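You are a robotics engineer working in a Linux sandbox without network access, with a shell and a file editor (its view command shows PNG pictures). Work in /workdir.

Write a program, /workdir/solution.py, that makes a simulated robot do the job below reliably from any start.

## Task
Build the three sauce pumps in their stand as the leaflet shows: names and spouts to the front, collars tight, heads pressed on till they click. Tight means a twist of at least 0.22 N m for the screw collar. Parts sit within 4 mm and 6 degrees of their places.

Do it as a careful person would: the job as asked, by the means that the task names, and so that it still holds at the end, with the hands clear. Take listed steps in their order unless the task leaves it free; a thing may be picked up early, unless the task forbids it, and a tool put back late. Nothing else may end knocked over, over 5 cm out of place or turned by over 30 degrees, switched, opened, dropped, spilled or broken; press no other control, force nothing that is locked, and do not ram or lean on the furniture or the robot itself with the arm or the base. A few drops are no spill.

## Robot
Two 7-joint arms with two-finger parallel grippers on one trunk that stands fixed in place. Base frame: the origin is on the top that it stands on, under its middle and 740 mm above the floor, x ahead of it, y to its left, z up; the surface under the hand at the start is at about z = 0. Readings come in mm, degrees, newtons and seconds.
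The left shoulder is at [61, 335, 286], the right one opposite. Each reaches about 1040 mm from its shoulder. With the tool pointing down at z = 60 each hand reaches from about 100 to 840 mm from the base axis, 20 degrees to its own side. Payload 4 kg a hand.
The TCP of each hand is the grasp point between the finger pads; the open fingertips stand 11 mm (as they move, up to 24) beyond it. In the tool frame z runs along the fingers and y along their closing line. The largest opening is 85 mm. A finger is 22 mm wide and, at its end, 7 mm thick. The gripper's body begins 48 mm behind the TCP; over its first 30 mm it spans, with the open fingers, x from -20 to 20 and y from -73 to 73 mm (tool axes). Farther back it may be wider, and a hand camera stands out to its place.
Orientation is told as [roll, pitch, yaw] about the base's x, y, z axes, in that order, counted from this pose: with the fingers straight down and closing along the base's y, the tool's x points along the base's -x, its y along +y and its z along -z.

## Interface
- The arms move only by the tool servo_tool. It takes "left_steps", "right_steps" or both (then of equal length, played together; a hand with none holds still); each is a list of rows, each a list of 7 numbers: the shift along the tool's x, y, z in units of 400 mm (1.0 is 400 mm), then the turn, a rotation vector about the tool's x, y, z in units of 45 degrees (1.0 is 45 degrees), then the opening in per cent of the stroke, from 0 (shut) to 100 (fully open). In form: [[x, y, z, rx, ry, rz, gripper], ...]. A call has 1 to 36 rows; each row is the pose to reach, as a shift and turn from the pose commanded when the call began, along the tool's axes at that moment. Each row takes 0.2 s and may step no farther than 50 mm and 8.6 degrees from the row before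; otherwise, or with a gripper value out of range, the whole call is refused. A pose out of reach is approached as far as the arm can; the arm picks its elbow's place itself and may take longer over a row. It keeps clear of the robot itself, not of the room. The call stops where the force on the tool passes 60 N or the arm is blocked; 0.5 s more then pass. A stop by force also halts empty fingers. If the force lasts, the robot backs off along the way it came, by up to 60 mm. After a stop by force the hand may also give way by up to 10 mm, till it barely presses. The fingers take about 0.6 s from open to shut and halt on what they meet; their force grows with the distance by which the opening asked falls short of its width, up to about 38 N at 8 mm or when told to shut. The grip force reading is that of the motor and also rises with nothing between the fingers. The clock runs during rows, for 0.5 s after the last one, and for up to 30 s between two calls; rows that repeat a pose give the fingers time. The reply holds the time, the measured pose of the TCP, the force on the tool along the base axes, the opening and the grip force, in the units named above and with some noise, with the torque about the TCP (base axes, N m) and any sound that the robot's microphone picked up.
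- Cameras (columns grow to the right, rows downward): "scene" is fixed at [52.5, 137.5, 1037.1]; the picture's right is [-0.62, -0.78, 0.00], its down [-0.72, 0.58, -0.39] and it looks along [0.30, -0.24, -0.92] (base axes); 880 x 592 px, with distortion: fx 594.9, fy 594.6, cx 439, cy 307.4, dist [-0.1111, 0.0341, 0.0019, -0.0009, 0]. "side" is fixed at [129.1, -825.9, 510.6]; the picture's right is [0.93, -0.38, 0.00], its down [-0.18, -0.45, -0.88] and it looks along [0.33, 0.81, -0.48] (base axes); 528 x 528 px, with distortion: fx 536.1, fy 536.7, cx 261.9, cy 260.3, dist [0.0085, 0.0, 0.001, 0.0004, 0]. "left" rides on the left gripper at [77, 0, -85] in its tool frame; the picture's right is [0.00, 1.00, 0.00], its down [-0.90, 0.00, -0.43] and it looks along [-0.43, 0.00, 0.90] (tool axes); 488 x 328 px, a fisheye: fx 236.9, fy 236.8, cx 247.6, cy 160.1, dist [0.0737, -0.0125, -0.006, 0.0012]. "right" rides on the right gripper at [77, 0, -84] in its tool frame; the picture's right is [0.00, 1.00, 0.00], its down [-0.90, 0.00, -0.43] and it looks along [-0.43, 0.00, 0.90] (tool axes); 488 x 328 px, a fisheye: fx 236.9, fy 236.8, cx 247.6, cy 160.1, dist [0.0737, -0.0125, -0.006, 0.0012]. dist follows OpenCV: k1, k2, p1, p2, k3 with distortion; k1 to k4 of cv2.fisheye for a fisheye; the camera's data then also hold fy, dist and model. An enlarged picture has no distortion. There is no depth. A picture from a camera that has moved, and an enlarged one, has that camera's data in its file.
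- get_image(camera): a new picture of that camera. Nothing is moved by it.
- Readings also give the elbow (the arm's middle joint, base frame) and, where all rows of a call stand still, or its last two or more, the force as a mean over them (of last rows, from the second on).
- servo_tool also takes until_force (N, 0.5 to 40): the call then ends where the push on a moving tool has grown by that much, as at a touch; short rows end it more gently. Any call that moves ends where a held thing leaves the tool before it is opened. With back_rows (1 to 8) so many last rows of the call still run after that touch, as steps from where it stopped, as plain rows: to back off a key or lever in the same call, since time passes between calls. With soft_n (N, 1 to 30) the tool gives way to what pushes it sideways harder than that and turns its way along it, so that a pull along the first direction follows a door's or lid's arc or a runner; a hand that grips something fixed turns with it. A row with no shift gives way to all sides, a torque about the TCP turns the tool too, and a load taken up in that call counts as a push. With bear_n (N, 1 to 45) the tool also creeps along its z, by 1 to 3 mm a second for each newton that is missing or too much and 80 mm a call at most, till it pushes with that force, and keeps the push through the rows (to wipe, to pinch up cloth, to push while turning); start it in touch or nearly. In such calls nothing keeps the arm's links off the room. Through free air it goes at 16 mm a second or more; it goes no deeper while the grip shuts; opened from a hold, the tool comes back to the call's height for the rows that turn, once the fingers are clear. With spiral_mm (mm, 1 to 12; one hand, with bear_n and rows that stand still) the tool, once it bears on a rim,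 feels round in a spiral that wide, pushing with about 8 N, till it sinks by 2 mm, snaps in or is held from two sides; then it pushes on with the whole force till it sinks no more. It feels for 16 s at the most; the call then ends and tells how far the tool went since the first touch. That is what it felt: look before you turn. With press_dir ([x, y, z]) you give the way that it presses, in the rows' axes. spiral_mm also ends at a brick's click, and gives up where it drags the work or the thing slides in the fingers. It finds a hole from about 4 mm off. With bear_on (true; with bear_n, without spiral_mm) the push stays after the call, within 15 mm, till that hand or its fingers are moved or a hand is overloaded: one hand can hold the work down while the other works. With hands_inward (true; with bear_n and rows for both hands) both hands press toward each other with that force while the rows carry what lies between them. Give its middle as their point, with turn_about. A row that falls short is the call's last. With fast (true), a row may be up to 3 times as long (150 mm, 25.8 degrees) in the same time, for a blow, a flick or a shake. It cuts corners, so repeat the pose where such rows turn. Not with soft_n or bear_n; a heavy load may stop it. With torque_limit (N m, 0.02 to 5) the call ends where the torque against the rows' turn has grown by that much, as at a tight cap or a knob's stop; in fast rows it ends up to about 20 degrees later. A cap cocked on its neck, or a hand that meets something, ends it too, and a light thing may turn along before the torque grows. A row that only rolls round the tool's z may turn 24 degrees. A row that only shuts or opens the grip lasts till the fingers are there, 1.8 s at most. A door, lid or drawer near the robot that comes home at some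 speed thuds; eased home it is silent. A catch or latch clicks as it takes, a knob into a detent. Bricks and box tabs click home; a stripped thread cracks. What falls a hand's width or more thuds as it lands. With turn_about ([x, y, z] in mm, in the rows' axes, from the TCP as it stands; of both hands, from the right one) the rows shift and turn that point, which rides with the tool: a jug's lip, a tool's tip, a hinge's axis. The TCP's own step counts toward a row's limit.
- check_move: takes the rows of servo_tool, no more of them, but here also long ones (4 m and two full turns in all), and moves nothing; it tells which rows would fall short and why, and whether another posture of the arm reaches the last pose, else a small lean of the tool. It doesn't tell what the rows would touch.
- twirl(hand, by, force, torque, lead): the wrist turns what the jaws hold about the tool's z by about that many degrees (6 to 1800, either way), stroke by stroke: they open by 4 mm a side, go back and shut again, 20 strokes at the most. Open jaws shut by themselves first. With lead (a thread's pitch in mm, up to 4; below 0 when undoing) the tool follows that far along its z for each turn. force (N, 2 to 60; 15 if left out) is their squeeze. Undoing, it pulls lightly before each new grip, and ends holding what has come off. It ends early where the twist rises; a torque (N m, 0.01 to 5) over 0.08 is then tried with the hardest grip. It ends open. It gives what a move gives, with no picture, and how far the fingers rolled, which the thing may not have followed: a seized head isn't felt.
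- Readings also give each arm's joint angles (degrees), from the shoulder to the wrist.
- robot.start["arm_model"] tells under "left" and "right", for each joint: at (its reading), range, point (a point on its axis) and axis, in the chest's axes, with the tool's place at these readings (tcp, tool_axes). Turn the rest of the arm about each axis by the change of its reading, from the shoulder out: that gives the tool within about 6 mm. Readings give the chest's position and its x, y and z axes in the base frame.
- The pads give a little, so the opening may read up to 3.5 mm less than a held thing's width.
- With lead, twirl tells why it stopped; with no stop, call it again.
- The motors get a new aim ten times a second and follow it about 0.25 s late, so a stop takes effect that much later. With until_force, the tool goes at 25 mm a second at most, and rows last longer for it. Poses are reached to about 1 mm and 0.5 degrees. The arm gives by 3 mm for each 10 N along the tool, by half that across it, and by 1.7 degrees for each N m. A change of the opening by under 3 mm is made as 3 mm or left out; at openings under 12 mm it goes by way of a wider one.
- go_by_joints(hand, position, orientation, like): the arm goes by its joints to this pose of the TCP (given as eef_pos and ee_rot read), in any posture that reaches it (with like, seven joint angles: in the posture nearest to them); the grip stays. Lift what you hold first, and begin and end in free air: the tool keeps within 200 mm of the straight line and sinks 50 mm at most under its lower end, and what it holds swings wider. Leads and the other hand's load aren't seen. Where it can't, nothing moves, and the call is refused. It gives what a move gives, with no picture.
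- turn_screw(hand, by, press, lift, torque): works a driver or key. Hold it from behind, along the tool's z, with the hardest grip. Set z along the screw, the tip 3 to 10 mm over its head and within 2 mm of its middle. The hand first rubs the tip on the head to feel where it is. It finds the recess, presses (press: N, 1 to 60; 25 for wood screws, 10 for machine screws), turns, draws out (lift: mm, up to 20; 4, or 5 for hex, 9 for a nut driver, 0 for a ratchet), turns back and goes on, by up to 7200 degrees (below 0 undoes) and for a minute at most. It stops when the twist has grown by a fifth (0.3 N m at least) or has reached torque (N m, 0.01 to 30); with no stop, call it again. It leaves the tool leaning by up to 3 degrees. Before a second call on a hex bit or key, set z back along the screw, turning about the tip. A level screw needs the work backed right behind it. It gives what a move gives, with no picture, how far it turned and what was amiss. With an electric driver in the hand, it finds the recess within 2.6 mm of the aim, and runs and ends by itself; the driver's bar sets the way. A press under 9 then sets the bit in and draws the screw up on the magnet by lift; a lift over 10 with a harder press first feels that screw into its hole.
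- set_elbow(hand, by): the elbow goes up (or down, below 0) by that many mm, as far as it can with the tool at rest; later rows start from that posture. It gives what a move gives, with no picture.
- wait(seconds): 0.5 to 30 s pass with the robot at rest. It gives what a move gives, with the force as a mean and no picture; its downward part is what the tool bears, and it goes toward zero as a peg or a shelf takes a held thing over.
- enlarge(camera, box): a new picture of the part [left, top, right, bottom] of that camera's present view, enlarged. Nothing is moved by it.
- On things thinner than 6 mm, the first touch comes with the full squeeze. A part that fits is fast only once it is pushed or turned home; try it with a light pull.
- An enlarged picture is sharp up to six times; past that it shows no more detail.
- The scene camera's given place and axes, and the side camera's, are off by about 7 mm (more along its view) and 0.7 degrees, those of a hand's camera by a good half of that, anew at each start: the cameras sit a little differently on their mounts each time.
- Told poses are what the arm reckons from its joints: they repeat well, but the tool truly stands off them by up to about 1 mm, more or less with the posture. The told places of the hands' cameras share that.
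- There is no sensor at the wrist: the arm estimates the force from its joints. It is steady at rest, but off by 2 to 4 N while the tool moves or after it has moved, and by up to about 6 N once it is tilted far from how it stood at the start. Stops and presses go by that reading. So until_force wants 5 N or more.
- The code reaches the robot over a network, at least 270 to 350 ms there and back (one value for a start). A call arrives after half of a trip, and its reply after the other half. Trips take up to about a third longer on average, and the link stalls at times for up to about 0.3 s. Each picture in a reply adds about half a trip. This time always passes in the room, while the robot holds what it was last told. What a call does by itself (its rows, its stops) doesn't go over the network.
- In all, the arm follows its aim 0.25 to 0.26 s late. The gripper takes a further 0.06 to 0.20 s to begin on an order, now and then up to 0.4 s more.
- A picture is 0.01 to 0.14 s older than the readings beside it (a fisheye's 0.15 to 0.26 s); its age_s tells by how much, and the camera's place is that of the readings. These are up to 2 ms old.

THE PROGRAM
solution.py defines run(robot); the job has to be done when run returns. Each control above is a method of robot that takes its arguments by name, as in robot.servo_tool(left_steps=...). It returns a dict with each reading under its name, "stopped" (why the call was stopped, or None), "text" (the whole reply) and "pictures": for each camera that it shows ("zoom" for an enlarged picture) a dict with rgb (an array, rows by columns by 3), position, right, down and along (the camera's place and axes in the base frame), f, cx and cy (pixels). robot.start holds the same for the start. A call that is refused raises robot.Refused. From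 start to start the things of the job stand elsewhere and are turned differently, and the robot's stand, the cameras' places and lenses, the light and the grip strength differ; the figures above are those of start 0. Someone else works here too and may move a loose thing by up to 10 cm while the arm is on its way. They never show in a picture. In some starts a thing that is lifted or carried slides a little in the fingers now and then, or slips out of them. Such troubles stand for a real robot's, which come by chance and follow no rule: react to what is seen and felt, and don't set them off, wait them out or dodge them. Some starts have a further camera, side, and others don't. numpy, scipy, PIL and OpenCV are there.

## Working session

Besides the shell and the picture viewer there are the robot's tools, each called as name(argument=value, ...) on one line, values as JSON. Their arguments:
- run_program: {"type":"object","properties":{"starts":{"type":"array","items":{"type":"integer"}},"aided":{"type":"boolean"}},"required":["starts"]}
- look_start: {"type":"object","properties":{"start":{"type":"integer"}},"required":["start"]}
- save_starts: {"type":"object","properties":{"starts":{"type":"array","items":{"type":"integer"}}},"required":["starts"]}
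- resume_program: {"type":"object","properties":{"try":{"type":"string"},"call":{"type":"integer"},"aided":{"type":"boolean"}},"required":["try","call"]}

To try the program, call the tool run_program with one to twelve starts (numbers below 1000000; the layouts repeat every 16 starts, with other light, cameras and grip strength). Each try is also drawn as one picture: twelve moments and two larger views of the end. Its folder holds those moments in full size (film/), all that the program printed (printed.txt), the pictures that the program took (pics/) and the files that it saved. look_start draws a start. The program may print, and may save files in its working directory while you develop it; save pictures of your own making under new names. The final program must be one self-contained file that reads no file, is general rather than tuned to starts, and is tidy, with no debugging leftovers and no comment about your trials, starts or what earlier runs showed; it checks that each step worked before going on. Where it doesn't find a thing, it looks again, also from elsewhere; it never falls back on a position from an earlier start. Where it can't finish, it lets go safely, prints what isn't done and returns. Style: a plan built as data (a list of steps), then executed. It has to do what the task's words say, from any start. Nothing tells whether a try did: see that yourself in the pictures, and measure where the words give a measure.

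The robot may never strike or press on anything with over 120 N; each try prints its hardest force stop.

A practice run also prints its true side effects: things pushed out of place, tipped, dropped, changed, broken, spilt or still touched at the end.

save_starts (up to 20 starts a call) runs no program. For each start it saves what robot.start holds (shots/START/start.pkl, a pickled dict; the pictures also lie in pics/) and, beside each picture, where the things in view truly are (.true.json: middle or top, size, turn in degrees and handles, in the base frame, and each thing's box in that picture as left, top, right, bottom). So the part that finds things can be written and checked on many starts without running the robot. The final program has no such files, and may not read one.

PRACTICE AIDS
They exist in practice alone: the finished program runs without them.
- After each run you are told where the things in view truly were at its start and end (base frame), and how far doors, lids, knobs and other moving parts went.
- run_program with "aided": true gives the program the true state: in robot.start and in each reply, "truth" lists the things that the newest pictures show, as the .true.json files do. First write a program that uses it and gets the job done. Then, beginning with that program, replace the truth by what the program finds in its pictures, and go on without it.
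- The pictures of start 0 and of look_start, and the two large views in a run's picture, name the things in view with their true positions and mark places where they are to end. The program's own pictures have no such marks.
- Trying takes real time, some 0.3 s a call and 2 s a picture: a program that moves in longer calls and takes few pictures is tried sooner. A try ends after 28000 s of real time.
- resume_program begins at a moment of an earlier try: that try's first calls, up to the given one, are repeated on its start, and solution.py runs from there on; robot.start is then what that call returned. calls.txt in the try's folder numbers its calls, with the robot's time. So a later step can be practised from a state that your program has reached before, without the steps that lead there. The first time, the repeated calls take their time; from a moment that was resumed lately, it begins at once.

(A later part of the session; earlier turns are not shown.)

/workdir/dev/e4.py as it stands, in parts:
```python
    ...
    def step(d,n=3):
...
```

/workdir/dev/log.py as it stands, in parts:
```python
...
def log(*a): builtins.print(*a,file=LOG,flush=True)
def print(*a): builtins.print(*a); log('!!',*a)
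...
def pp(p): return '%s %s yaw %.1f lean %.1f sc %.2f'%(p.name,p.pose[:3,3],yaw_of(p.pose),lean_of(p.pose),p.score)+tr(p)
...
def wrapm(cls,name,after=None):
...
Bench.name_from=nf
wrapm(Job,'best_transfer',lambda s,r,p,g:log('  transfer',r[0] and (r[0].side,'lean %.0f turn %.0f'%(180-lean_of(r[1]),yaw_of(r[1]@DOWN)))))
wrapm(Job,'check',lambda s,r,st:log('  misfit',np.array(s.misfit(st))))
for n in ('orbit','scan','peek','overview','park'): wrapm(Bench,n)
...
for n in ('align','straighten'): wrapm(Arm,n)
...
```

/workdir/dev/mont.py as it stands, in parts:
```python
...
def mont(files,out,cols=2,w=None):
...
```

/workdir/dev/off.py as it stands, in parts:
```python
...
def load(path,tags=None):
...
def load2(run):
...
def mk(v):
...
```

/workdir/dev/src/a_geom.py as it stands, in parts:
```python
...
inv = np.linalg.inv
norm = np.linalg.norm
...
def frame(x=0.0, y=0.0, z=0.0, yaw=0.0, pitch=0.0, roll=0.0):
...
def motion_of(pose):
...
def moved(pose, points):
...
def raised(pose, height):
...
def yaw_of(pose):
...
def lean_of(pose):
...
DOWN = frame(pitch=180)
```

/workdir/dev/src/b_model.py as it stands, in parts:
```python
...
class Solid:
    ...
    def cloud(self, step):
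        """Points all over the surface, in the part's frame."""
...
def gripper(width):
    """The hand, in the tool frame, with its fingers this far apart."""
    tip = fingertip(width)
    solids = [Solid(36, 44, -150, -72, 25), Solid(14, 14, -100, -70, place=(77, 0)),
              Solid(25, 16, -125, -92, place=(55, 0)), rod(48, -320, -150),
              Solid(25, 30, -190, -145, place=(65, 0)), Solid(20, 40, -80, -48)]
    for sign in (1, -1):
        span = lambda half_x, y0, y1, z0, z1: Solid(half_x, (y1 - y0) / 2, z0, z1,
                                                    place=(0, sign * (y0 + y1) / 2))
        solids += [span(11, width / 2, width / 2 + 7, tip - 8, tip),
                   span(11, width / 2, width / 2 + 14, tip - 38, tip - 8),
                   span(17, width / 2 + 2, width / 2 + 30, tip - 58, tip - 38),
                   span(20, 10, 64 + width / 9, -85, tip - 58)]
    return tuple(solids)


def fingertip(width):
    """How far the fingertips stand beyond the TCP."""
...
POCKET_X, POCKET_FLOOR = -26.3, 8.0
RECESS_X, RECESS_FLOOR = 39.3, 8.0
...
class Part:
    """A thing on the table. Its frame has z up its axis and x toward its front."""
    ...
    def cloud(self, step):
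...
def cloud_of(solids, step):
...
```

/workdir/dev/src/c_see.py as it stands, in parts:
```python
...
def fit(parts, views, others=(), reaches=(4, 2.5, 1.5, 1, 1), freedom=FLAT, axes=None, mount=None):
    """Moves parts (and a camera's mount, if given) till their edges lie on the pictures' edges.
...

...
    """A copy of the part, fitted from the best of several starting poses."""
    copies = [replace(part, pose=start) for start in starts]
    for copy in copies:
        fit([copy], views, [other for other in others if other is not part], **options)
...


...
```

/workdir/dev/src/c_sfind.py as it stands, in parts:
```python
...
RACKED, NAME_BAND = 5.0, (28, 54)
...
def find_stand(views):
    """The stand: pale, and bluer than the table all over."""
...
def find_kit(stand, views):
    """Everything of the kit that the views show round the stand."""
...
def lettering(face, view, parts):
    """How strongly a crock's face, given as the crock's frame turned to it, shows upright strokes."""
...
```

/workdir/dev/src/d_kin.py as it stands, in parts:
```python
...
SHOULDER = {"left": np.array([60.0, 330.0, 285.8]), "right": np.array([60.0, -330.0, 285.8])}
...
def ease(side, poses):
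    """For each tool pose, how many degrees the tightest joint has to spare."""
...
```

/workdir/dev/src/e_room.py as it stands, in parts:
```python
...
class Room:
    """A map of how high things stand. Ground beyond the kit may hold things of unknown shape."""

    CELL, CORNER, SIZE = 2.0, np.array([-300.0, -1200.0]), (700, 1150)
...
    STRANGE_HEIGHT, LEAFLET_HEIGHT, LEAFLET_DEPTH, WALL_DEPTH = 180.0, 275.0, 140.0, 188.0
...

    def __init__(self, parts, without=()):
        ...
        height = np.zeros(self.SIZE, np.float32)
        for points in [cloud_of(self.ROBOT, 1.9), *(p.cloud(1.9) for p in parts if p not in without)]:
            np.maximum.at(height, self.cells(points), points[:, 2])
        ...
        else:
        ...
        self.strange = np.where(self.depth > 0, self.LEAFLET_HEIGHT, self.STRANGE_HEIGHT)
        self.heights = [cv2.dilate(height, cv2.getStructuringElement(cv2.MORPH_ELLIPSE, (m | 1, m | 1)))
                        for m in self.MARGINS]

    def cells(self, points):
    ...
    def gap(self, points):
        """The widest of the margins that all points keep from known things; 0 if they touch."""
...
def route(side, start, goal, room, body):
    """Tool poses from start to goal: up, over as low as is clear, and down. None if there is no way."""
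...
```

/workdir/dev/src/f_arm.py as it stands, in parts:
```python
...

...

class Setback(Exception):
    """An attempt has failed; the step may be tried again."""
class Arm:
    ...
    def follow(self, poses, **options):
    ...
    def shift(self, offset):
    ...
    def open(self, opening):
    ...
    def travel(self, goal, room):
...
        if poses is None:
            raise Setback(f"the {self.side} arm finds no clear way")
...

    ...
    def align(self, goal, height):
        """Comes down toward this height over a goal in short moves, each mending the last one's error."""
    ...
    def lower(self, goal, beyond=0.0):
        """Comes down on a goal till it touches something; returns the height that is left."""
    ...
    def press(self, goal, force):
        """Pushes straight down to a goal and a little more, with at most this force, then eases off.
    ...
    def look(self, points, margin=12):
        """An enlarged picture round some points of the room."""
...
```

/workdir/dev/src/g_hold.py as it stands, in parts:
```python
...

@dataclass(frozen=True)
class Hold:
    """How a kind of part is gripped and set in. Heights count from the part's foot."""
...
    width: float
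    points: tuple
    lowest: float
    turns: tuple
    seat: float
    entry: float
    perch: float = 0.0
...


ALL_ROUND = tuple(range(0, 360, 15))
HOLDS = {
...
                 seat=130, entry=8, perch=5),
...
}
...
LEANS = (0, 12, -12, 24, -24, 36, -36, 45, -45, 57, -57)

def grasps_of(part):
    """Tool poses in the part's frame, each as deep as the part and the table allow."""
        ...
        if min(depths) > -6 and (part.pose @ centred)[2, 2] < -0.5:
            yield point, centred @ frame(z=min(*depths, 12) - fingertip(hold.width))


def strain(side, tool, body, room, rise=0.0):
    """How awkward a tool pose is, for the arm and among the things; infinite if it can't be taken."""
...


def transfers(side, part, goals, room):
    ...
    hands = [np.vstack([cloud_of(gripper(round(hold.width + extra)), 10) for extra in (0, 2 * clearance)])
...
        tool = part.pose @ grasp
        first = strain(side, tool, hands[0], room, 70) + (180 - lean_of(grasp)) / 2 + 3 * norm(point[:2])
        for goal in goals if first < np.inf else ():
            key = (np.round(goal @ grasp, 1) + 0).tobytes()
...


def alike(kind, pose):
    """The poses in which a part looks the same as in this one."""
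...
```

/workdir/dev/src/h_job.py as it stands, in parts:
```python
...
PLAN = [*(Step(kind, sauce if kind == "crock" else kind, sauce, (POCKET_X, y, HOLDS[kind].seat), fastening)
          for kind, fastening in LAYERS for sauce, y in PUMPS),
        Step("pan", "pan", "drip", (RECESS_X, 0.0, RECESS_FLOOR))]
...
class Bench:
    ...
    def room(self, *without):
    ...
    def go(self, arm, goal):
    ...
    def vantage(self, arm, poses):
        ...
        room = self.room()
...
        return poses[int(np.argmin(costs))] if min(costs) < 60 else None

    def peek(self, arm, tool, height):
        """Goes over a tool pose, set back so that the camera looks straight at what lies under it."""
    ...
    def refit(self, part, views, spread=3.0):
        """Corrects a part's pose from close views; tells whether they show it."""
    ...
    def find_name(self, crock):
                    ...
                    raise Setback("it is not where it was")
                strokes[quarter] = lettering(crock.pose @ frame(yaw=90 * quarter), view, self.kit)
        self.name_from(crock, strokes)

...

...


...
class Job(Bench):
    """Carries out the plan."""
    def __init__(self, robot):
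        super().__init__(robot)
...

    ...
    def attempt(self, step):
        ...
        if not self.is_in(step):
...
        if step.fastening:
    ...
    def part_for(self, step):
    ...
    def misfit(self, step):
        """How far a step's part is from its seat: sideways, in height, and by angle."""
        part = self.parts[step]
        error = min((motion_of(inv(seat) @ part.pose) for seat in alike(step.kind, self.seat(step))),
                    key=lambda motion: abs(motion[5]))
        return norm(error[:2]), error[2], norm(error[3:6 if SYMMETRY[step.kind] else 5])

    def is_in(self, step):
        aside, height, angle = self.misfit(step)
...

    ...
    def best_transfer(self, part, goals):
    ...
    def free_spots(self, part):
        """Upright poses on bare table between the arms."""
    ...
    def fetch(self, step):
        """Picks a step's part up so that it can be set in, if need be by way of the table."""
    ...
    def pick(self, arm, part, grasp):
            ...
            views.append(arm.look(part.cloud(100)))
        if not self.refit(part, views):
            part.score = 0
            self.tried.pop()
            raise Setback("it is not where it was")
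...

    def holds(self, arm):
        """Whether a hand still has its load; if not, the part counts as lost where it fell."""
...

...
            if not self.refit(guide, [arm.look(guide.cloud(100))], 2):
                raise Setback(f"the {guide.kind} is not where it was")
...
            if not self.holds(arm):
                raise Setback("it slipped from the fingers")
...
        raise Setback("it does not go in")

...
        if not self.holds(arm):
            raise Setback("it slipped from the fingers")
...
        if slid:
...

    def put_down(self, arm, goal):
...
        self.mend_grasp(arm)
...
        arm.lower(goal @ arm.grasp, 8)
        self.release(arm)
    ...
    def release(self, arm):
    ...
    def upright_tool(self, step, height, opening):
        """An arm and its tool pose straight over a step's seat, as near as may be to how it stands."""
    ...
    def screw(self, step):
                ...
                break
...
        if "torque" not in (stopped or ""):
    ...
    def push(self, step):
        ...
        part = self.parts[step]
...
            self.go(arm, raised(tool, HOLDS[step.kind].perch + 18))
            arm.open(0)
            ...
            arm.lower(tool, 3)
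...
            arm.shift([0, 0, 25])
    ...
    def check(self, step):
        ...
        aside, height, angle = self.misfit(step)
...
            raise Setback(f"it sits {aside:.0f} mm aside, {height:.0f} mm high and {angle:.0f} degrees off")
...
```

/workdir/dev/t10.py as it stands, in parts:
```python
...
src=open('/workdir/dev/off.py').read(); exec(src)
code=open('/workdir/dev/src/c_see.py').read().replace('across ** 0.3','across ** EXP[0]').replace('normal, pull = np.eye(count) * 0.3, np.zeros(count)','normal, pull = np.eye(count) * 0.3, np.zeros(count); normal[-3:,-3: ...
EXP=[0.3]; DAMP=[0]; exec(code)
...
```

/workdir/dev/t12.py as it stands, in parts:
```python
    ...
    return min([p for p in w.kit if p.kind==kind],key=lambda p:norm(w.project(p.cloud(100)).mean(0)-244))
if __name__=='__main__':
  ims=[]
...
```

```bash
cd /workdir && python3 - <<'E'
s=open('dev/src/h_job.py').read()
def sub(a,b,cnt=1):
    global s
    assert s.count(a)>=1,a
    s=s.replace(a,b)
def between(a,b,new):
    global s
    i=s.index(a); j=s.index(b,i); s=s[:i]+new+s[j:]
sub('''        costs = [strain(arm.side, pose, arm.body, room) + 4 * rank for rank, pose in enumerate(poses)
                 for pose in [pose]]
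        costs = [cost if room.gap(moved(pose, arm.body)) >= 8 else np.inf for cost, pose in zip(costs, poses)]
''','''        costs = [strain(arm.side, pose, arm.body, room) + 4 * rank if room.gap(moved(pose, arm.body)) >= 8
                 else np.inf for rank, pose in enumerate(poses)]
''')
sub('''self.parts, self.named, self.tried, self.first_sight = {}, set(), [], None''','''self.parts, self.named, self.clicked, self.tried = {}, set(), set(), []''')
sub('''        return aside < 3 and height < HOLDS[step.kind].perch + 2.5 and angle < 5''','''        return aside < 3.8 and height < HOLDS[step.kind].perch + 2.8 and angle < 5.5''')
sub('''                self.first_sight = self.sight_in_hand(arm)
''','')
between('    def sight_in_hand','    def holds','')
between('    def set_in','    def put_down','''    def set_in(self, step, arm, turn):
        hold, guide = HOLDS[step.kind], self.guide(step)
        tool = lambda back=0.0: self.seat(step) @ frame(back) @ turn @ arm.grasp
        left = lambda: (arm.pose - tool())[2, 3]
        for trial in range(3):
            self.peek(arm, tool(hold.run_up), hold.entry + 20)
            if not self.refit(guide, [arm.look(guide.cloud(100))], 2):
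                raise Setback(f"the {guide.kind} is not where it was")
            arm.travel(raised(tool(hold.run_up), hold.entry + 24), self.room())
            self.mend_grasp(arm, 1 if trial else 3.5)
            arm.align(tool(), hold.entry + 2)
            arm.lower(tool(), 3)
            if left() > hold.perch + 2 and not self.mend_grasp(arm):
                arm.follow([arm.pose] * 2, bear_n=10, spiral_mm=4, press_dir=(-tool()[2, :3]).tolist())
            if not self.holds(arm):
                raise Setback("it slipped from the fingers")
            if left() < hold.perch + 2 and norm((arm.pose - tool())[:2, 3]) < 5:
                if step.fastening == "push" and arm.press(tool(), 24)[1]:
                    self.clicked.add(step)
                return self.release(arm)
            print(f"{step}: it stops {left():.0f} mm over its seat")
            arm.shift([0, 0, hold.entry + 20 - left()])
        raise Setback("it does not go in")

    def mend_grasp(self, arm, least=3.5):
        """Looks whether the load has slid or swung between the pads, and allows for that."""
        if not self.holds(arm):
            raise Setback("it slipped from the fingers")
        part, pads = arm.load, arm.pose @ frame(z=fingertip(arm.width) - 8)
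        corners = part.cloud(100)
        view = arm.look(np.vstack([corners, corners - [0, 0, SLIDE]]))
        best = best_fit(part, [view], [], [part.pose], freedom=(0, 1), axes=pads, reaches=(1, 1))
        for freedom, swings, bonus in (((0, 1, 2), (0,), 0.04), ((0, 1, 2, 4), (0, -13, 13), 0.08)):
            starts = [frame(z=-sink) @ pads @ frame(x, pitch=swing) @ inv(pads) @ part.pose
                      for sink, x, swing in itertools.product(range(0, 22, 3), (0, -4, 4, -8, 8), swings)]
            found = best_fit(part, [view], [], starts, freedom=freedom, axes=pads, reaches=(3, 2, 1.5, 1, 1),
                             allowed=lambda copy: (copy.cloud(100) - corners).mean(0)[2] < 6)
            best = found if found.score > best.score + bonus else best
        slid = norm(best.cloud(100) - corners, axis=1).max() > least
        if slid:
            part.pose, arm.grasp = best.pose, inv(best.pose) @ arm.pose
        return slid

''')
sub("self.set_in(step, self.fetch(step))","self.set_in(step, *self.fetch(step))")
sub('''        self.go(arm, raised(goal @ arm.grasp, 22))
        self.mend_grasp(arm)
''','''        self.go(arm, raised(goal @ arm.grasp, SLIDE + 14))
        self.mend_grasp(arm)
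        arm.align(goal @ arm.grasp, 6)
''')
sub("collar.pose, self.last = self.seat(step), arm","collar.pose = self.seat(step)")
sub('''        if not self.clicked:
            top = max(solid.z1 for solid in part.solids if not solid.place)
            arm, tool = self.upright_tool(step, {"head": 21, "plunger": 49.7}[step.kind] + fingertip(0), 0)
''','''        if step not in self.clicked:
            arm, tool = self.upright_tool(step, HOLDS[step.kind].height + fingertip(0), 0)
''')
sub("left, self.last = arm.press(tool, 50)[0], arm","left = arm.press(tool, 50)[0]")
between('        arm, part = self.last','        if not self.refit(part, views):\n            part.score = 0\n            raise Setback("it is not seen','''        part = self.parts[step]
        arm, tool = self.upright_tool(step, max(HOLDS[step.kind].height, 150 * (step.kind == "pan")) + 40, 60)
        self.go(arm, tool)
        views = [arm.look(part.cloud(100))]
        self.peek(arm, tool, 20)
        views.append(arm.look(part.cloud(100)))
''')
sub("if aside > 3 or abs(height) > 2.8 or angle > 5:","if aside > 3.8 or abs(height) > 2.8 or angle > 5.5:")
sub('''RESTS = {kind: (frame(),) for kind in HOLDS}
RESTS["plunger"] += (frame(z=RACKED),)
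''','''RESTS = {"crock": (frame(), frame(z=28, pitch=90)),
         "barrel": (frame(), frame(z=3.9, pitch=78.2)),
         "collar": (frame(), frame(z=17, pitch=180), frame(z=23.6, pitch=90)),
         "plunger": (frame(z=RACKED), frame(z=6, pitch=90)),
         "head": (frame(), frame(z=13, roll=90) @ frame(yaw=-9), frame(z=13, roll=-90) @ frame(yaw=9)),
         "pan": (frame(),)}
''')
sub('''                strokes[quarter] = lettering(crock.pose @ frame(yaw=90 * quarter), view, self.kit)
''','''                strokes[quarter] = lettering(crock.pose @ frame(yaw=90 * quarter), view, self.kit)
''')
open('dev/src/h_job.py','w').write(s)

s=open('dev/src/c_see.py').read()
sub("def best_fit(part, views, others, starts, **options):","def best_fit(part, views, others, starts, allowed=bool, **options):")
sub("    return max(copies, key=lambda copy: copy.score)","    return max(copies, key=lambda copy: copy.score * allowed(copy))")
open('dev/src/c_see.py','w').write(s)

s=open('dev/src/g_hold.py').read()
between('@dataclass(frozen=True)\nclass Hold','LEANS =','''@dataclass(frozen=True)
class Hold:
    """How a kind of part is gripped and set in. Heights count from the part's foot."""
    height: float
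    width: float
    points: tuple
    lowest: float
    turns: tuple
    seat: float
    entry: float
    perch: float = 0.0
    run_up: float = 0.0


ALL_ROUND = tuple(range(0, 360, 15))
HOLDS = {
    "crock": Hold(78, 56, ((0, 0, 50),), 34, (0, 90, 180, 270), seat=POCKET_FLOOR, entry=18),
    "barrel": Hold(90, 19.4, ((0, 0, 81),), 72.5, ALL_ROUND, seat=18, entry=68),
    "collar": Hold(17, 47, ((0, 0, 9),), 2.5, ALL_ROUND, seat=75.5, entry=19, perch=4.4),
    "plunger": Hold(50, 12, ((0, 0, 34),), 24.5, ALL_ROUND, seat=88, entry=20, perch=13),
    "head": Hold(21, 26, ((0, 0, 10), (5, 0, 10), (-5, 0, 10)), 3, (0, 180, -15, 15, 165, 195, -30, 30, 150, 210),
                 seat=130, entry=8, perch=5),
    "pan": Hold(18, 1.5, tuple(itertools.product((18.4, -18.4), (44, -44), (13,))), 8, (90, 270),
                seat=RECESS_FLOOR, entry=10, run_up=25),
}
JAW_CLEARANCE = 9.0
''')
sub("for clearance in (hold.clearance, 4)]","for clearance in (JAW_CLEARANCE, 4)]")
sub("+ (180 - lean_of(grasp)) / 2\n","+ (180 - lean_of(grasp)) / 2 + 3 * aside(grasp)\n")
sub('''def strain(''','''def aside(grasp):
    """How far a grasp's pads stand beside the part's middle."""
    return min(abs(inv(grasp)[0, 3] + inv(grasp)[0, 2] * 10), 0) 


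def strain(''')
# simpler: cost of off-centre points is given by grasps_of
between('def aside(grasp)','def strain(','')
sub(" + 3 * aside(grasp)\n"," + 3 * norm(point[:2])\n")
sub("    for grasp in grasps_of(part):\n","    for point, grasp in grasps_of(part):\n")
sub("            yield centred @","            yield point, centred @")
open('dev/src/g_hold.py','w').write(s)

s=open('dev/src/h_job.py').read()
s=s.replace("hold.clearance","JAW_CLEARANCE")
open('dev/src/h_job.py','w').write(s)

s=open('dev/src/f_arm.py').read()
sub("STROKE = 85.0","STROKE, SLIDE = 85.0, 16.0")
sub('''        poses = route(self.side, self.pose, goal, room, self.body)
''','''        far = norm((goal - self.pose)[:2, 3]) > 100
        poses = route(self.side, self.pose, goal, room, self.body - far * SLIDE * self.pose[2, :3] * (self.load is not None))
''')
open('dev/src/f_arm.py','w').write(s)

s=open('dev/src/e_room.py').read()
sub("MARGINS = (2, 4, 8, 14)","MARGINS = (1, 2, 4, 8, 14)")
sub("(cv2.MORPH_ELLIPSE, (m + 1, m + 1)))","(cv2.MORPH_ELLIPSE, (m | 1, m | 1)))")
open('dev/src/e_room.py','w').write(s)

s=open('dev/log.py').read()
between("wrapm(Job,'sight_in_hand'","wrapm(Job,'best_transfer'","")
sub("for n in ('pick','set_in','put_down','screw','push','mend_grasp'): wrapm(Job,n)","for n in ('pick','set_in','put_down','screw','push'): wrapm(Job,n)\nwrapm(Job,'mend_grasp',lambda s,r,a,*k:log('  inhand',r,pp(a.load)))")
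open('dev/log.py','w').write(s)
E
sh dev/mk.sh dev/log.py
cat > dev/t17.py <<'E'
exec(open('/workdir/dev/off.py').read())
al=load2('013_start2'); w=mk(al[-1]); kit=w.kit
class R: pass
j=Job.__new__(Job); j.kit=kit; j.tried=[]; j.arms=[]
for side in ('left','right'):
    a=R(); a.side=side; a.load=None; a.pose=w.tool; j.arms.append(a)
for kind,place in (('head',(POCKET_X,88,130)),('pan',(RECESS_X,0,8))):
    p=min([p for p in kit if p.kind==kind],key=lambda p:p.pose[2,3]); t0=time.time()
    a,g,goal=j.best_transfer(p,alike(kind,kit[0].pose@frame(*place)))
    print(pp(p),a and (a.side,motion_of(g@DOWN),j.room(p).gap(moved(p.pose@g,cloud_of(gripper(44),10)))),time.time()-t0)
E
OMP_NUM_THREADS=1 python3 dev/t17.py
```

```text
1477 solution.py
head xyz [ 523.73 -205.38    0.  ] yaw -179.9 lean 0.0 score 0.50 None 0.42729973793029785
pan xyz [151.12  41.03   0.  ] yaw 3.5 lean 0.0 score 0.50 ('right', array([ 18.4,  44. ,  32.3,  -0. ,  -0. , -90. ]), 14) 0.21585965156555176
```

```bash
cd /workdir && cat >> dev/t17.py <<'E'
p=min([p for p in kit if p.kind=='head'],key=lambda p:p.pose[2,3]); room=j.room(p); goal=kit[0].pose@frame(POCKET_X,88,130)
h=[np.vstack([cloud_of(gripper(round(26 + e)), 10) for e in (0, 2 * c)]) for c in (9,4)]
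for pt,g in grasps_of(p):
    if pt[0]==5 and abs(yaw_of(g@DOWN))%180<1:
        t=p.pose@g; P=moved(t,h[0]); bad=P[P[:,2]<=room.heights[0][room.cells(P)]+1.5]
        print(pt,'lean %.0f turn %.0f'%(180-lean_of(g),yaw_of(g@DOWN)),'gap',room.gap(P),room.gap(moved(goal@g,h[1])),[ (ease(s,t).round(),ease(s,goal@g).round()) for s in ('left','right')],bad.mean(0) if len(bad) else '')
E
OMP_NUM_THREADS=1 python3 dev/t17.py | sed 's/array//g'
```

```text
head xyz [ 523.73 -205.38    0.  ] yaw -179.9 lean 0.0 score 0.50 None 0.4009277820587158
pan xyz [151.12  41.03   0.  ] yaw 3.5 lean 0.0 score 0.50 ('right', ([ 18.4,  44. ,  32.3,  -0. ,  -0. , -90. ]), 14) 0.2009108066558838
(5, 0, 10) lean 0 turn 0 gap 0 4 [(([18.]), ([41.])), (([24.]), ([43.]))] [ 584.79 -195.81   98.28]
(5, 0, 10) lean 12 turn 0 gap 0 4 [(([37.]), ([46.])), (([4.]), ([26.]))] [ 495.51 -148.12   66.95]
(5, 0, 10) lean 12 turn 0 gap 0 4 [(([-14.]), ([25.])), (([44.]), ([42.]))] [ 621.96 -203.19  124.59]
(5, 0, 10) lean 24 turn 0 gap 0 8 [(([34.]), ([37.])), (([-9.]), ([12.]))] [ 486.53 -147.39   66.02]
(5, 0, 10) lean 24 turn 0 gap 0 4 [(([-14.]), ([3.])), (([37.]), ([25.]))] [ 636.02 -201.86  133.77]
(5, 0, 10) lean 36 turn 0 gap 0 8 [(([30.]), ([33.])), (([-34.]), ([11.]))] [ 478.5  -144.83   62.85]
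(5, 0, 10) lean 36 turn 0 gap 0 2 [(([-14.]), ([-14.])), (([17.]), ([8.]))] [ 645.38 -194.45  123.3 ]
(5, 0, 10) lean 45 turn 0 gap 0 8 [(([33.]), ([35.])), (([-36.]), ([5.]))] [ 473.89 -146.72   54.93]
(5, 0, 10) lean 45 turn 0 gap 0 0 [(([-14.]), ([-18.])), (([0.]), ([-6.]))] [ 663.21 -194.9   125.81]
(5, 0, 10) lean 57 turn 0 gap 0 14 [(([28.]), ([28.])), (([-31.]), ([-12.]))] [ 468.68 -154.33   41.15]
(5, 0, 10) lean 57 turn 0 gap 0 0 [(([-15.]), ([-23.])), (([-26.]), ([-34.]))] [ 678.14 -196.3    99.53]
(5, 0, 10) lean 0 turn 180 gap 0 4 [(([18.]), ([35.])), (([1.]), ([11.]))] [ 503.7  -158.17   60.23]
(5, 0, 10) lean 12 turn 180 gap 0 4 [(([-14.]), ([25.])), (([-3.]), ([6.]))] [ 513.32 -190.92   41.6 ]
(5, 0, 10) lean 12 turn 180 gap 0 4 [(([37.]), ([46.])), (([4.]), ([22.]))] [ 495.51 -148.12   66.95]
(5, 0, 10) lean 24 turn 180 gap 0 4 [(([-14.]), ([3.])), (([-4.]), ([4.]))] [ 627.91 -202.33  156.85]
(5, 0, 10) lean 24 turn 180 gap 0 8 [(([34.]), ([37.])), (([-9.]), ([12.]))] [ 486.53 -147.39   66.02]
(5, 0, 10) lean 36 turn 180 gap 0 4 [(([-14.]), ([-14.])), (([-5.]), ([3.]))] [ 642.76 -190.36  139.11]
(5, 0, 10) lean 36 turn 180 gap 0 8 [(([30.]), ([33.])), (([-34.]), ([11.]))] [ 478.5  -144.83   62.85]
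(5, 0, 10) lean 45 turn 180 gap 0 0 [(([-14.]), ([-18.])), (([-4.]), ([-6.]))] [ 663.17 -192.54  141.72]
(5, 0, 10) lean 45 turn 180 gap 0 8 [(([33.]), ([35.])), (([-36.]), ([5.]))] [ 473.89 -146.72   54.93]
(5, 0, 10) lean 57 turn 180 gap 0 0 [(([-15.]), ([-23.])), (([-26.]), ([-34.]))] [ 673.06 -195.14  115.73]
(5, 0, 10) lean 57 turn 180 gap 0 14 [(([37.]), ([40.])), (([-31.]), ([-4.]))] [ 427.57 -178.35   19.11]
```

```bash
cd /workdir && cat dev/t8.py | head -40; cat > dev/t18.py <<'E'
exec(open('/workdir/dev/off.py').read())
import json
d=pickle.load(open('/workdir/shots/0/start.pkl','rb')); print(d['pictures']['side'].keys())
E
python3 dev/t18.py; ls shots/0/pics start0/pics; ls runs/013_start2/film
```

```text
exec(open('/workdir/dev/off.py').read())
for run in sys.argv[1:]:
    vs,mounts,tp=load(glob.glob(f'runs/01[12]_start{run}/data.pkl')[0])
    sv=[v for v in vs if v.tag=='survey']
    t=time.time()
    st=find_stand(sv); lf=find_leaflet(st,sv)
    print('==',run,'truth',pp(tp[0]),'%.1fs'%(time.time()-t)); print('  rough',pp(st),'|',pp(lf))
    kit=[st]; used=[]
    for side in sorted(mounts,key=lambda s:norm(SHOULDER[s][:2]-st.pose[:2,3])):
        used+=[x for x in vs if x.side==side]
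        fit([p for p in kit if p.kind not in('leaflet','plunger')],used,reaches=(12,8,6,4,3,2,1.5,1),mount=mounts[side])
        kit=find_kit(st,used)
        print('  ',side,motion_of(mounts[side]),len(kit),'%.1fs'%(time.time()-t))
    print('  ',pp(kit[1]),'rel',(kit[1].pose-st.pose)[:2,3])
    s=''
    for p in kit:
        if p.kind=='leaflet': continue
        d=min([norm(q.pose[:2,3]-p.pose[:2,3]) for q in tp if q.kind==p.kind],default=-1)
        s+=' %s %.2f/%.1f'%(p.name,p.score,d)
    print(s,flush=True)
dict_keys(['position', 'right', 'down', 'along', 'f', 'cx', 'cy', 'fy', 'dist', 'model', 'age_s', 'rgb'])
shots/0/pics:
000_left.json
000_left.png
000_left.true.json
000_right.json
000_right.png
000_right.true.json
000_scene.json
000_scene.png
000_scene.true.json
000_side.json
000_side.png
000_side.true.json

start0/pics:
000_left.json
000_left.png
000_right.json
000_right.png
000_scene.json
000_scene.png
000_side.json
000_side.png
00_0s.png
01_27s.png
02_73s.png
03_140s.png
04_212s.png
05_267s.png
06_379s.png
07_477s.png
08_590s.png
09_769s.png
10_1060s.png
11_1185s.png
```

View /workdir/runs/013_start2/film.png

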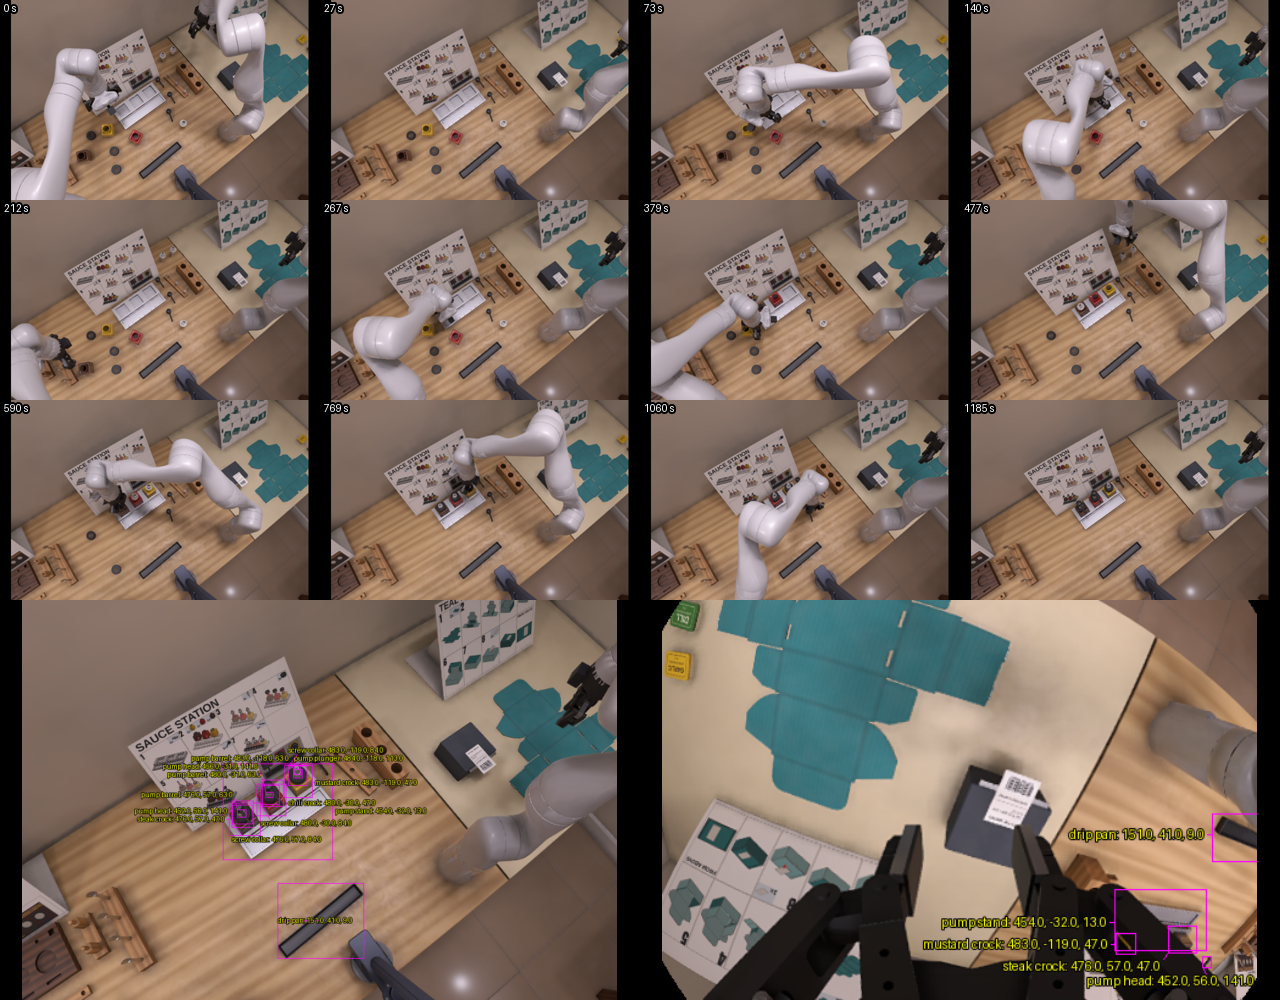

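```bash
cd /workdir && python3 - <<'E'
s=open('dev/src/b_model.py').read()
i=s.index("        solids += [span(11"); j=s.index("    return tuple(solids)")
s=s[:i]+'''        knuckle = 64 + width / 9
        solids += [span(11, width / 2, width / 2 + 7, tip - 8, tip),
                   span(11, width / 2, width / 2 + 14, tip - 38, tip - 8),
                   span(20, width / 2 + 2, width / 2 + 14, tip - 58, tip - 38),
                   span(14, width / 2 + 14, width / 2 + 31, tip - 58, tip - 42),
                   span(20, 10, max(40, width / 2 + 14), -85, tip - 58),
                   span(14, 10, (width / 2 + 31 + knuckle) / 2, tip - 70, tip - 58),
                   span(14, 10, knuckle, -85, tip - 70)]
'''+s[j:]
open('dev/src/b_model.py','w').write(s)
E
cat > dev/t19.py <<'E'
exec(open('/workdir/dev/off.py').read())
for run in sys.argv[1:]:
    f=f'v/kit{run}.pkl'
    if not os.path.exists(f):
        vs,mounts,tp=load(glob.glob(f'runs/01[12]_start{run}/data.pkl')[0])
        sv=[v for v in vs if v.tag=='survey']
        st=find_stand(sv); kit=[st]; used=[]
        for side in sorted(mounts,key=lambda s:norm(SHOULDER[s][:2]-st.pose[:2,3])):
            used+=[x for x in vs if x.side==side]
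            fit([p for p in kit if p.kind not in('leaflet','plunger')],used,reaches=(12,8,6,4,3,2,1.5,1),mount=mounts[side])
            kit=find_kit(st,used)
        for p in kit:
            c=[q for q in tp if q.kind=='crock' and p.kind=='crock' and norm(q.pose[:2,3]-p.pose[:2,3])<10]
            if c: p.pose=c[0].pose
        pickle.dump([(p.kind,p.name,p.pose) for p in kit],open(f,'wb'))
    kit=[Part(k,T,0.5,n) for k,n,T in pickle.load(open(f,'rb'))]
    class R: pass
    j=Job.__new__(Job); j.kit=kit; j.tried=[]; j.arms=[]; j.parts={}
    for side in ('left','right'):
        a=R(); a.side=side; a.load=None; a.pose=kit[0].pose; j.arms.append(a)
    out=[]
    for step in PLAN:
        p=j.part_for(step); seat=j.seat(step)
        a,g,goal=j.best_transfer(p,alike(p.kind,seat))
        if a is None:
            goals=[spot@frame(yaw=yaw) for spot in j.free_spots(p) for yaw in range(0,360,30)]
            a2=j.best_transfer(p,goals)[0]
            out.append(p.kind[:3]+(':VIA' if a2 else ':NONE'))
        else:
            out.append('%s:%s%.0f/%d'%(p.kind[:3],a.side[0],180-lean_of(g),j.room(p).gap(moved(p.pose@g,cloud_of(gripper(round(HOLDS[p.kind].width+18)),10)))))
        p.pose=seat
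    print(run,len(kit),' '.join(out),flush=True)
E
python3 - <<'E'
exec(open('/workdir/dev/off.py').read())
w=mk(load2('013_start2')[52]); pickle.dump([(p.kind,p.name,p.pose) for p in w.kit],open('/workdir/v/kit2.pkl','wb'))
E
(OMP_NUM_THREADS=1 python3 dev/t19.py 2 16 17 19 20 21 > v/o1.txt 2>&1 &  OMP_NUM_THREADS=1 python3 dev/t19.py 22 23 24 25 28 30 > v/o2.txt 2>&1; wait); cat v/o1.txt v/o2.txt
```

```text
2 20 cro:l12/14 cro:r0/14 cro:r0/14 bar:l0/14 bar:r0/14 bar:r0/14 col:r0/14 col:l0/14 col:r0/14 plu:r0/14 plu:r0/14 plu:l0/14 hea:l0/14 hea:r12/4 hea:NONE pan:r0/14
16 20 cro:l0/14 cro:l0/14 cro:l0/14 bar:r0/14 bar:r0/14 bar:l12/14 col:r0/14 col:r0/14 col:r12/14 plu:r0/14 plu:l0/14 plu:l0/14 hea:l0/14 hea:l0/4 hea:r0/14 pan:l0/14
Traceback (most recent call last):
  File "/workdir/dev/t19.py", line 5, in <module>
    vs,mounts,tp=load(glob.glob(f'runs/01[12]_start{run}/data.pkl')[0])
                      ~~~~~~~~~~~~~~~~~~~~~~~~~~~~~~~~~~~~~~~~~~~~~^^^
IndexError: list index out of range
22 20 cro:l0/14 cro:r12/14 cro:r12/14 bar:l0/14 bar:r12/8 bar:l12/8 col:r0/14 col:l24/14 col:r24/14 plu:r0/14 plu:l0/14 plu:r0/14 hea:l0/14 hea:l0/8 hea:l0/14 pan:r0/14
23 20 cro:r0/14 cro:r12/14 cro:r0/14 bar:l36/14 bar:r0/14 bar:r0/14 col:l24/14 col:r0/14 col:r45/14 plu:r0/14 plu:r0/14 plu:r0/14 hea:r12/4 hea:r0/14 hea:r0/8 pan:VIA
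24 20 cro:r0/14 cro:r0/14 cro:r0/14 bar:r0/14 bar:r0/14 bar:r0/8 col:r12/14 col:r24/14 col:NONE plu:r0/8 plu:r0/14 plu:r0/14 hea:r0/4 hea:r12/8 hea:NONE pan:VIA
25 20 cro:r12/14 cro:r0/14 cro:r0/14 bar:r0/14 bar:r12/14 bar:r0/14 col:r12/14 col:r45/14 col:r0/14 plu:r0/14 plu:r0/14 plu:r0/14 hea:r36/2 hea:r24/4 hea:r12/14 pan:VIA
28 20 cro:l0/14 cro:l0/14 cro:l0/14 bar:l0/14 bar:l36/14 bar:r0/14 col:r0/14 col:r0/14 col:r0/14 plu:r0/14 plu:r0/8 plu:r0/14 hea:r36/2 hea:r0/14 hea:l0/14 pan:l0/14
30 20 cro:r0/14 cro:r24/14 cro:r0/14 bar:r0/14 bar:r0/14 bar:r0/14 col:r24/14 col:r45/14 col:r24/14 plu:r0/14 plu:r0/14 plu:r0/14 hea:r12/2 hea:r0/14 hea:r12/4 pan:VIA
```

```bash
cd /workdir && ls runs/012_start17 runs/012_start19 | head -20 | tr '\n' ' '; cat > dev/t20.py <<'E'
exec(open('/workdir/dev/off.py').read())
def plot(kit,title,marks=()):
    r=Room(kit); h=np.minimum(r.heights[0],200)[140:520,250:850]
    im=cv2.applyColorMap(np.uint8(np.sqrt(h/200)*255),cv2.COLORMAP_TURBO)[::-1,::-1].copy()
    cv2.putText(im,title,(3,370),0,0.7,(255,255,255),2); return im
if __name__=='__main__':
  ims=[]
  for run in sys.argv[1:]:
    kit=[Part(k,T,0.5,n) for k,n,T in pickle.load(open(f'v/kit{run}.pkl','rb'))]
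    ims.append(plot(kit,run))
  mont(ims,'v/a.png',2)
E
OMP_NUM_THREADS=1 python3 dev/t20.py 2 24 23 25 28 30
```

```text
runs/012_start17: calls.txt film film.png log.txt pics printed.txt solution.py  runs/012_start19: calls.txt data.pkl film film.png log.txt pics printed.txt solution.py 
```

View /workdir/v/a.png

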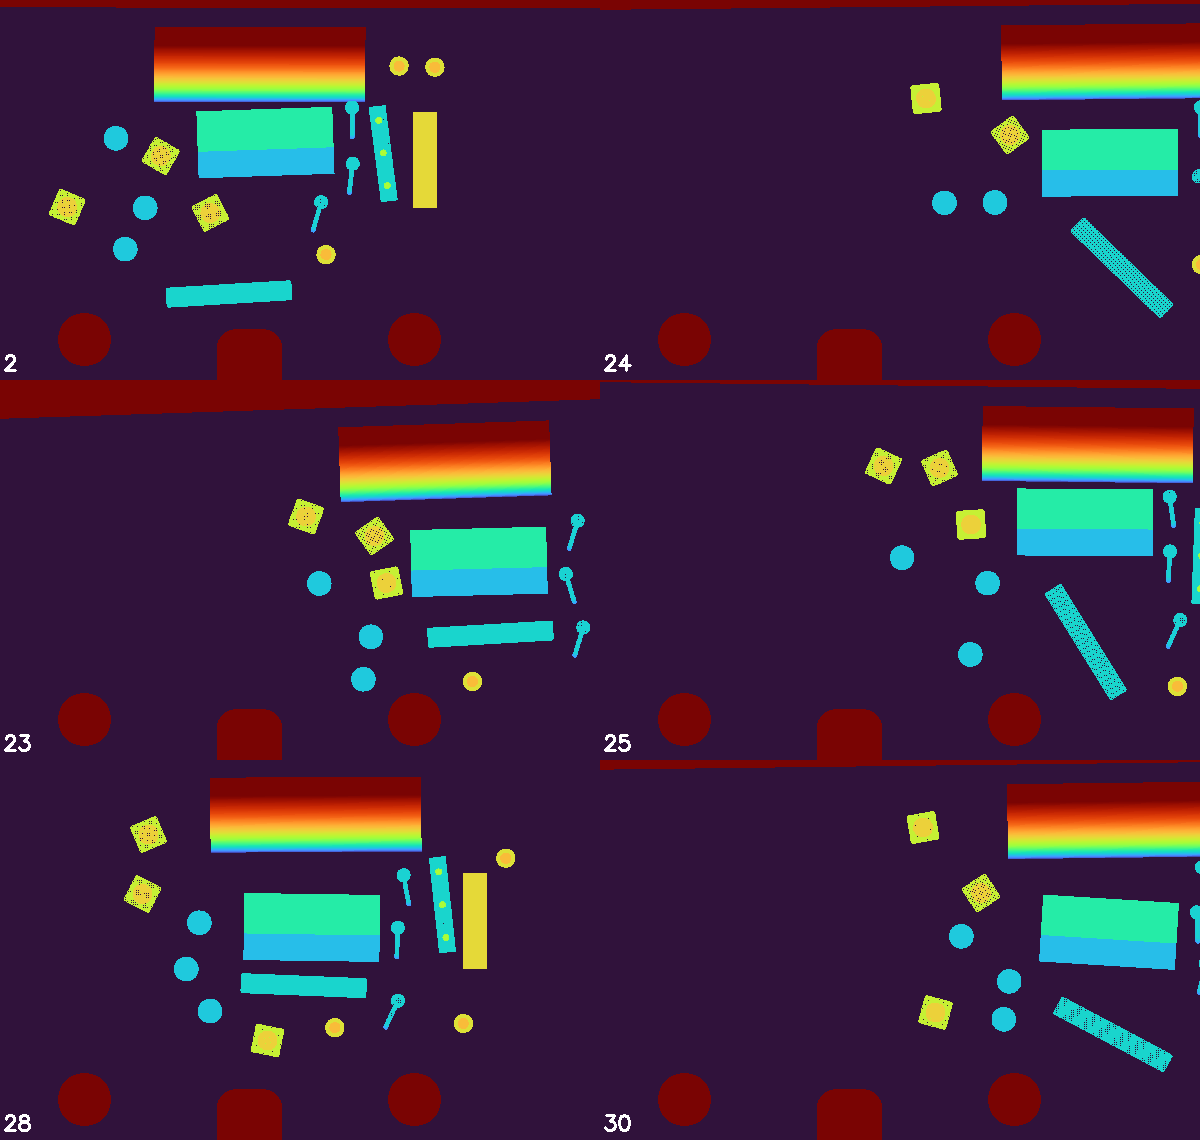

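```bash
cd /workdir && sed -i 's/cloud_of(self.ROBOT, 1.9), \*(p.cloud(1.9)/cloud_of(self.ROBOT, 1.4), *(p.cloud(1.4)/' dev/src/e_room.py && python3 - <<'E'
import pickle,numpy as np
for run in (24,30):
  print(run,' '.join('%s(%.0f,%.0f)'%(n,T[0,3],T[1,3]) for k,n,T in pickle.load(open(f'/workdir/v/kit{run}.pkl','rb'))))
E
python3 - <<'E'
import json,glob
for s in range(16):
    seen={}
    for f in glob.glob(f'/workdir/shots/{s}/pics/*.true.json'):
        d=json.load(open(f)); d=d if isinstance(d,list) else d.get('things',d)
        for t in d: seen[(t['name'],tuple(t['centre']))]=t
    print(s,' '.join('%s(%d,%d)'%(n.split()[-1][:3],c[0],c[1]) for (n,c),t in sorted(seen.items()) if 'plunger' not in n))
E
```

```text
24 stand(413,-522) leaflet(542,-516) pan(203,-545) steak(542,-153) mustard(469,-321) barrel rack(418,-850) plunger rack(461,-789) collar(333,-190) collar(334,-291) barrel(267,-862) barrel(332,-903) barrel(210,-704) head(524,-702) head(386,-698) plunger(527,-788) plunger(461,-789) plunger(395,-791)
30 stand(395,-519) leaflet(544,-528) pan(190,-527) mustard(473,-263) chili(234,-172) steak(604,-147) barrel rack(419,-850) plunger rack(451,-774) collar(386,-224) collar(220,-309) collar(296,-319) barrel(238,-870) barrel(214,-735) barrel(303,-819) head(434,-695) head(331,-712) head(524,-705) plunger(517,-770) plunger(451,-774) plunger(385,-777)
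0 cro(494,170) pan(180,-39) cro(424,379) bar(214,-397) bar(554,-322) bar(637,-300) hea(325,-140) hea(401,-202) sta(452,-25) col(255,160) col(308,319) col(394,187) cro(512,288)
1 cro(615,-105) pan(145,-463) cro(480,-37) bar(201,-782) bar(244,-626) bar(560,-684) hea(320,-555) hea(399,-574) sta(414,-355) col(228,-148) col(304,-247) col(384,-125) cro(472,-163)
2 cro(313,79) pan(151,41) cro(427,177) bar(229,-153) bar(604,-370) bar(607,-299) hea(311,-136) hea(388,-203) sta(454,-32) col(240,249) col(323,209) col(461,267) cro(382,345)
3 cro(545,230) pan(151,-205) cro(173,101) bar(207,-384) bar(252,-459) bar(563,-435) hea(237,-304) hea(388,-291) sta(399,-124) col(274,4) col(422,236) col(434,81) cro(192,3)
4 cro(122,-71) pan(222,-53) cro(552,278) bar(148,-401) bar(233,-387) bar(438,-429) hea(186,-220) hea(295,-258) sta(380,-45) col(115,47) col(297,202) col(411,163) cro(437,248)
5 cro(492,307) pan(150,-4) cro(665,267) bar(308,26) bar(528,-286) bar(642,-322) hea(219,-229) hea(316,-88) sta(448,25) col(260,176) col(400,338) col(429,227) cro(235,305)
6 cro(151,79) pan(268,26) cro(194,314) bar(169,-363) bar(287,-300) bar(669,-284) hea(244,-169) hea(380,-151) sta(448,30) col(293,234) col(378,300) col(404,214) cro(491,289)
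7 cro(333,-274) pan(231,-481) cro(427,-250) bar(137,-446) bar(198,-773) bar(519,-807) hea(221,-660) hea(328,-639) sta(376,-459) col(141,-228) col(226,-243) col(332,-139) cro(466,-113)
8 cro(157,-394) pan(208,-546) cro(469,-321) bar(209,-708) bar(265,-864) bar(330,-905) hea(323,-758) hea(407,-712) sta(415,-525) col(304,-369) col(337,-189) col(338,-292) cro(542,-153)
9 cro(450,-243) pan(216,-473) cro(563,-179) bar(127,-656) bar(519,-749) bar(600,-758) hea(237,-651) hea(373,-640) sta(456,-471) col(191,-242) col(334,-277) col(384,-106) cro(567,-68)
10 cro(387,-200) pan(172,-403) cro(355,-30) bar(245,-490) bar(346,-805) bar(606,-728) hea(245,-585) hea(328,-593) sta(395,-400) col(156,-136) col(255,-233) col(387,-119) cro(484,-87)
11 cro(376,191) pan(172,-50) cro(478,168) bar(278,-286) bar(601,-277) bar(620,-363) hea(273,-202) hea(399,-211) sta(418,-26) col(188,126) col(258,266) col(432,293) cro(242,370)
12 cro(178,-36) pan(288,-106) cro(590,202) bar(204,-170) bar(214,-427) bar(543,-511) hea(236,-285) hea(380,-294) sta(404,-123) col(236,80) col(320,127) col(413,102) cro(471,214)
13 cro(180,45) pan(187,-185) cro(550,92) bar(241,-504) bar(555,-499) bar(640,-524) hea(226,-352) hea(403,-395) sta(432,-211) col(351,-15) col(403,116) col(447,1) cro(227,171)
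14 cro(234,-172) pan(190,-526) cro(473,-263) bar(213,-733) bar(237,-868) bar(302,-817) hea(307,-706) hea(409,-695) sta(394,-519) col(222,-309) col(297,-320) col(387,-225) cro(604,-147)
15 cro(218,97) pan(202,-90) cro(206,317) bar(284,-265) bar(438,-404) bar(595,-302) hea(228,-157) hea(388,-198) sta(435,35) col(246,193) col(331,273) col(410,231) cro(507,300)
```

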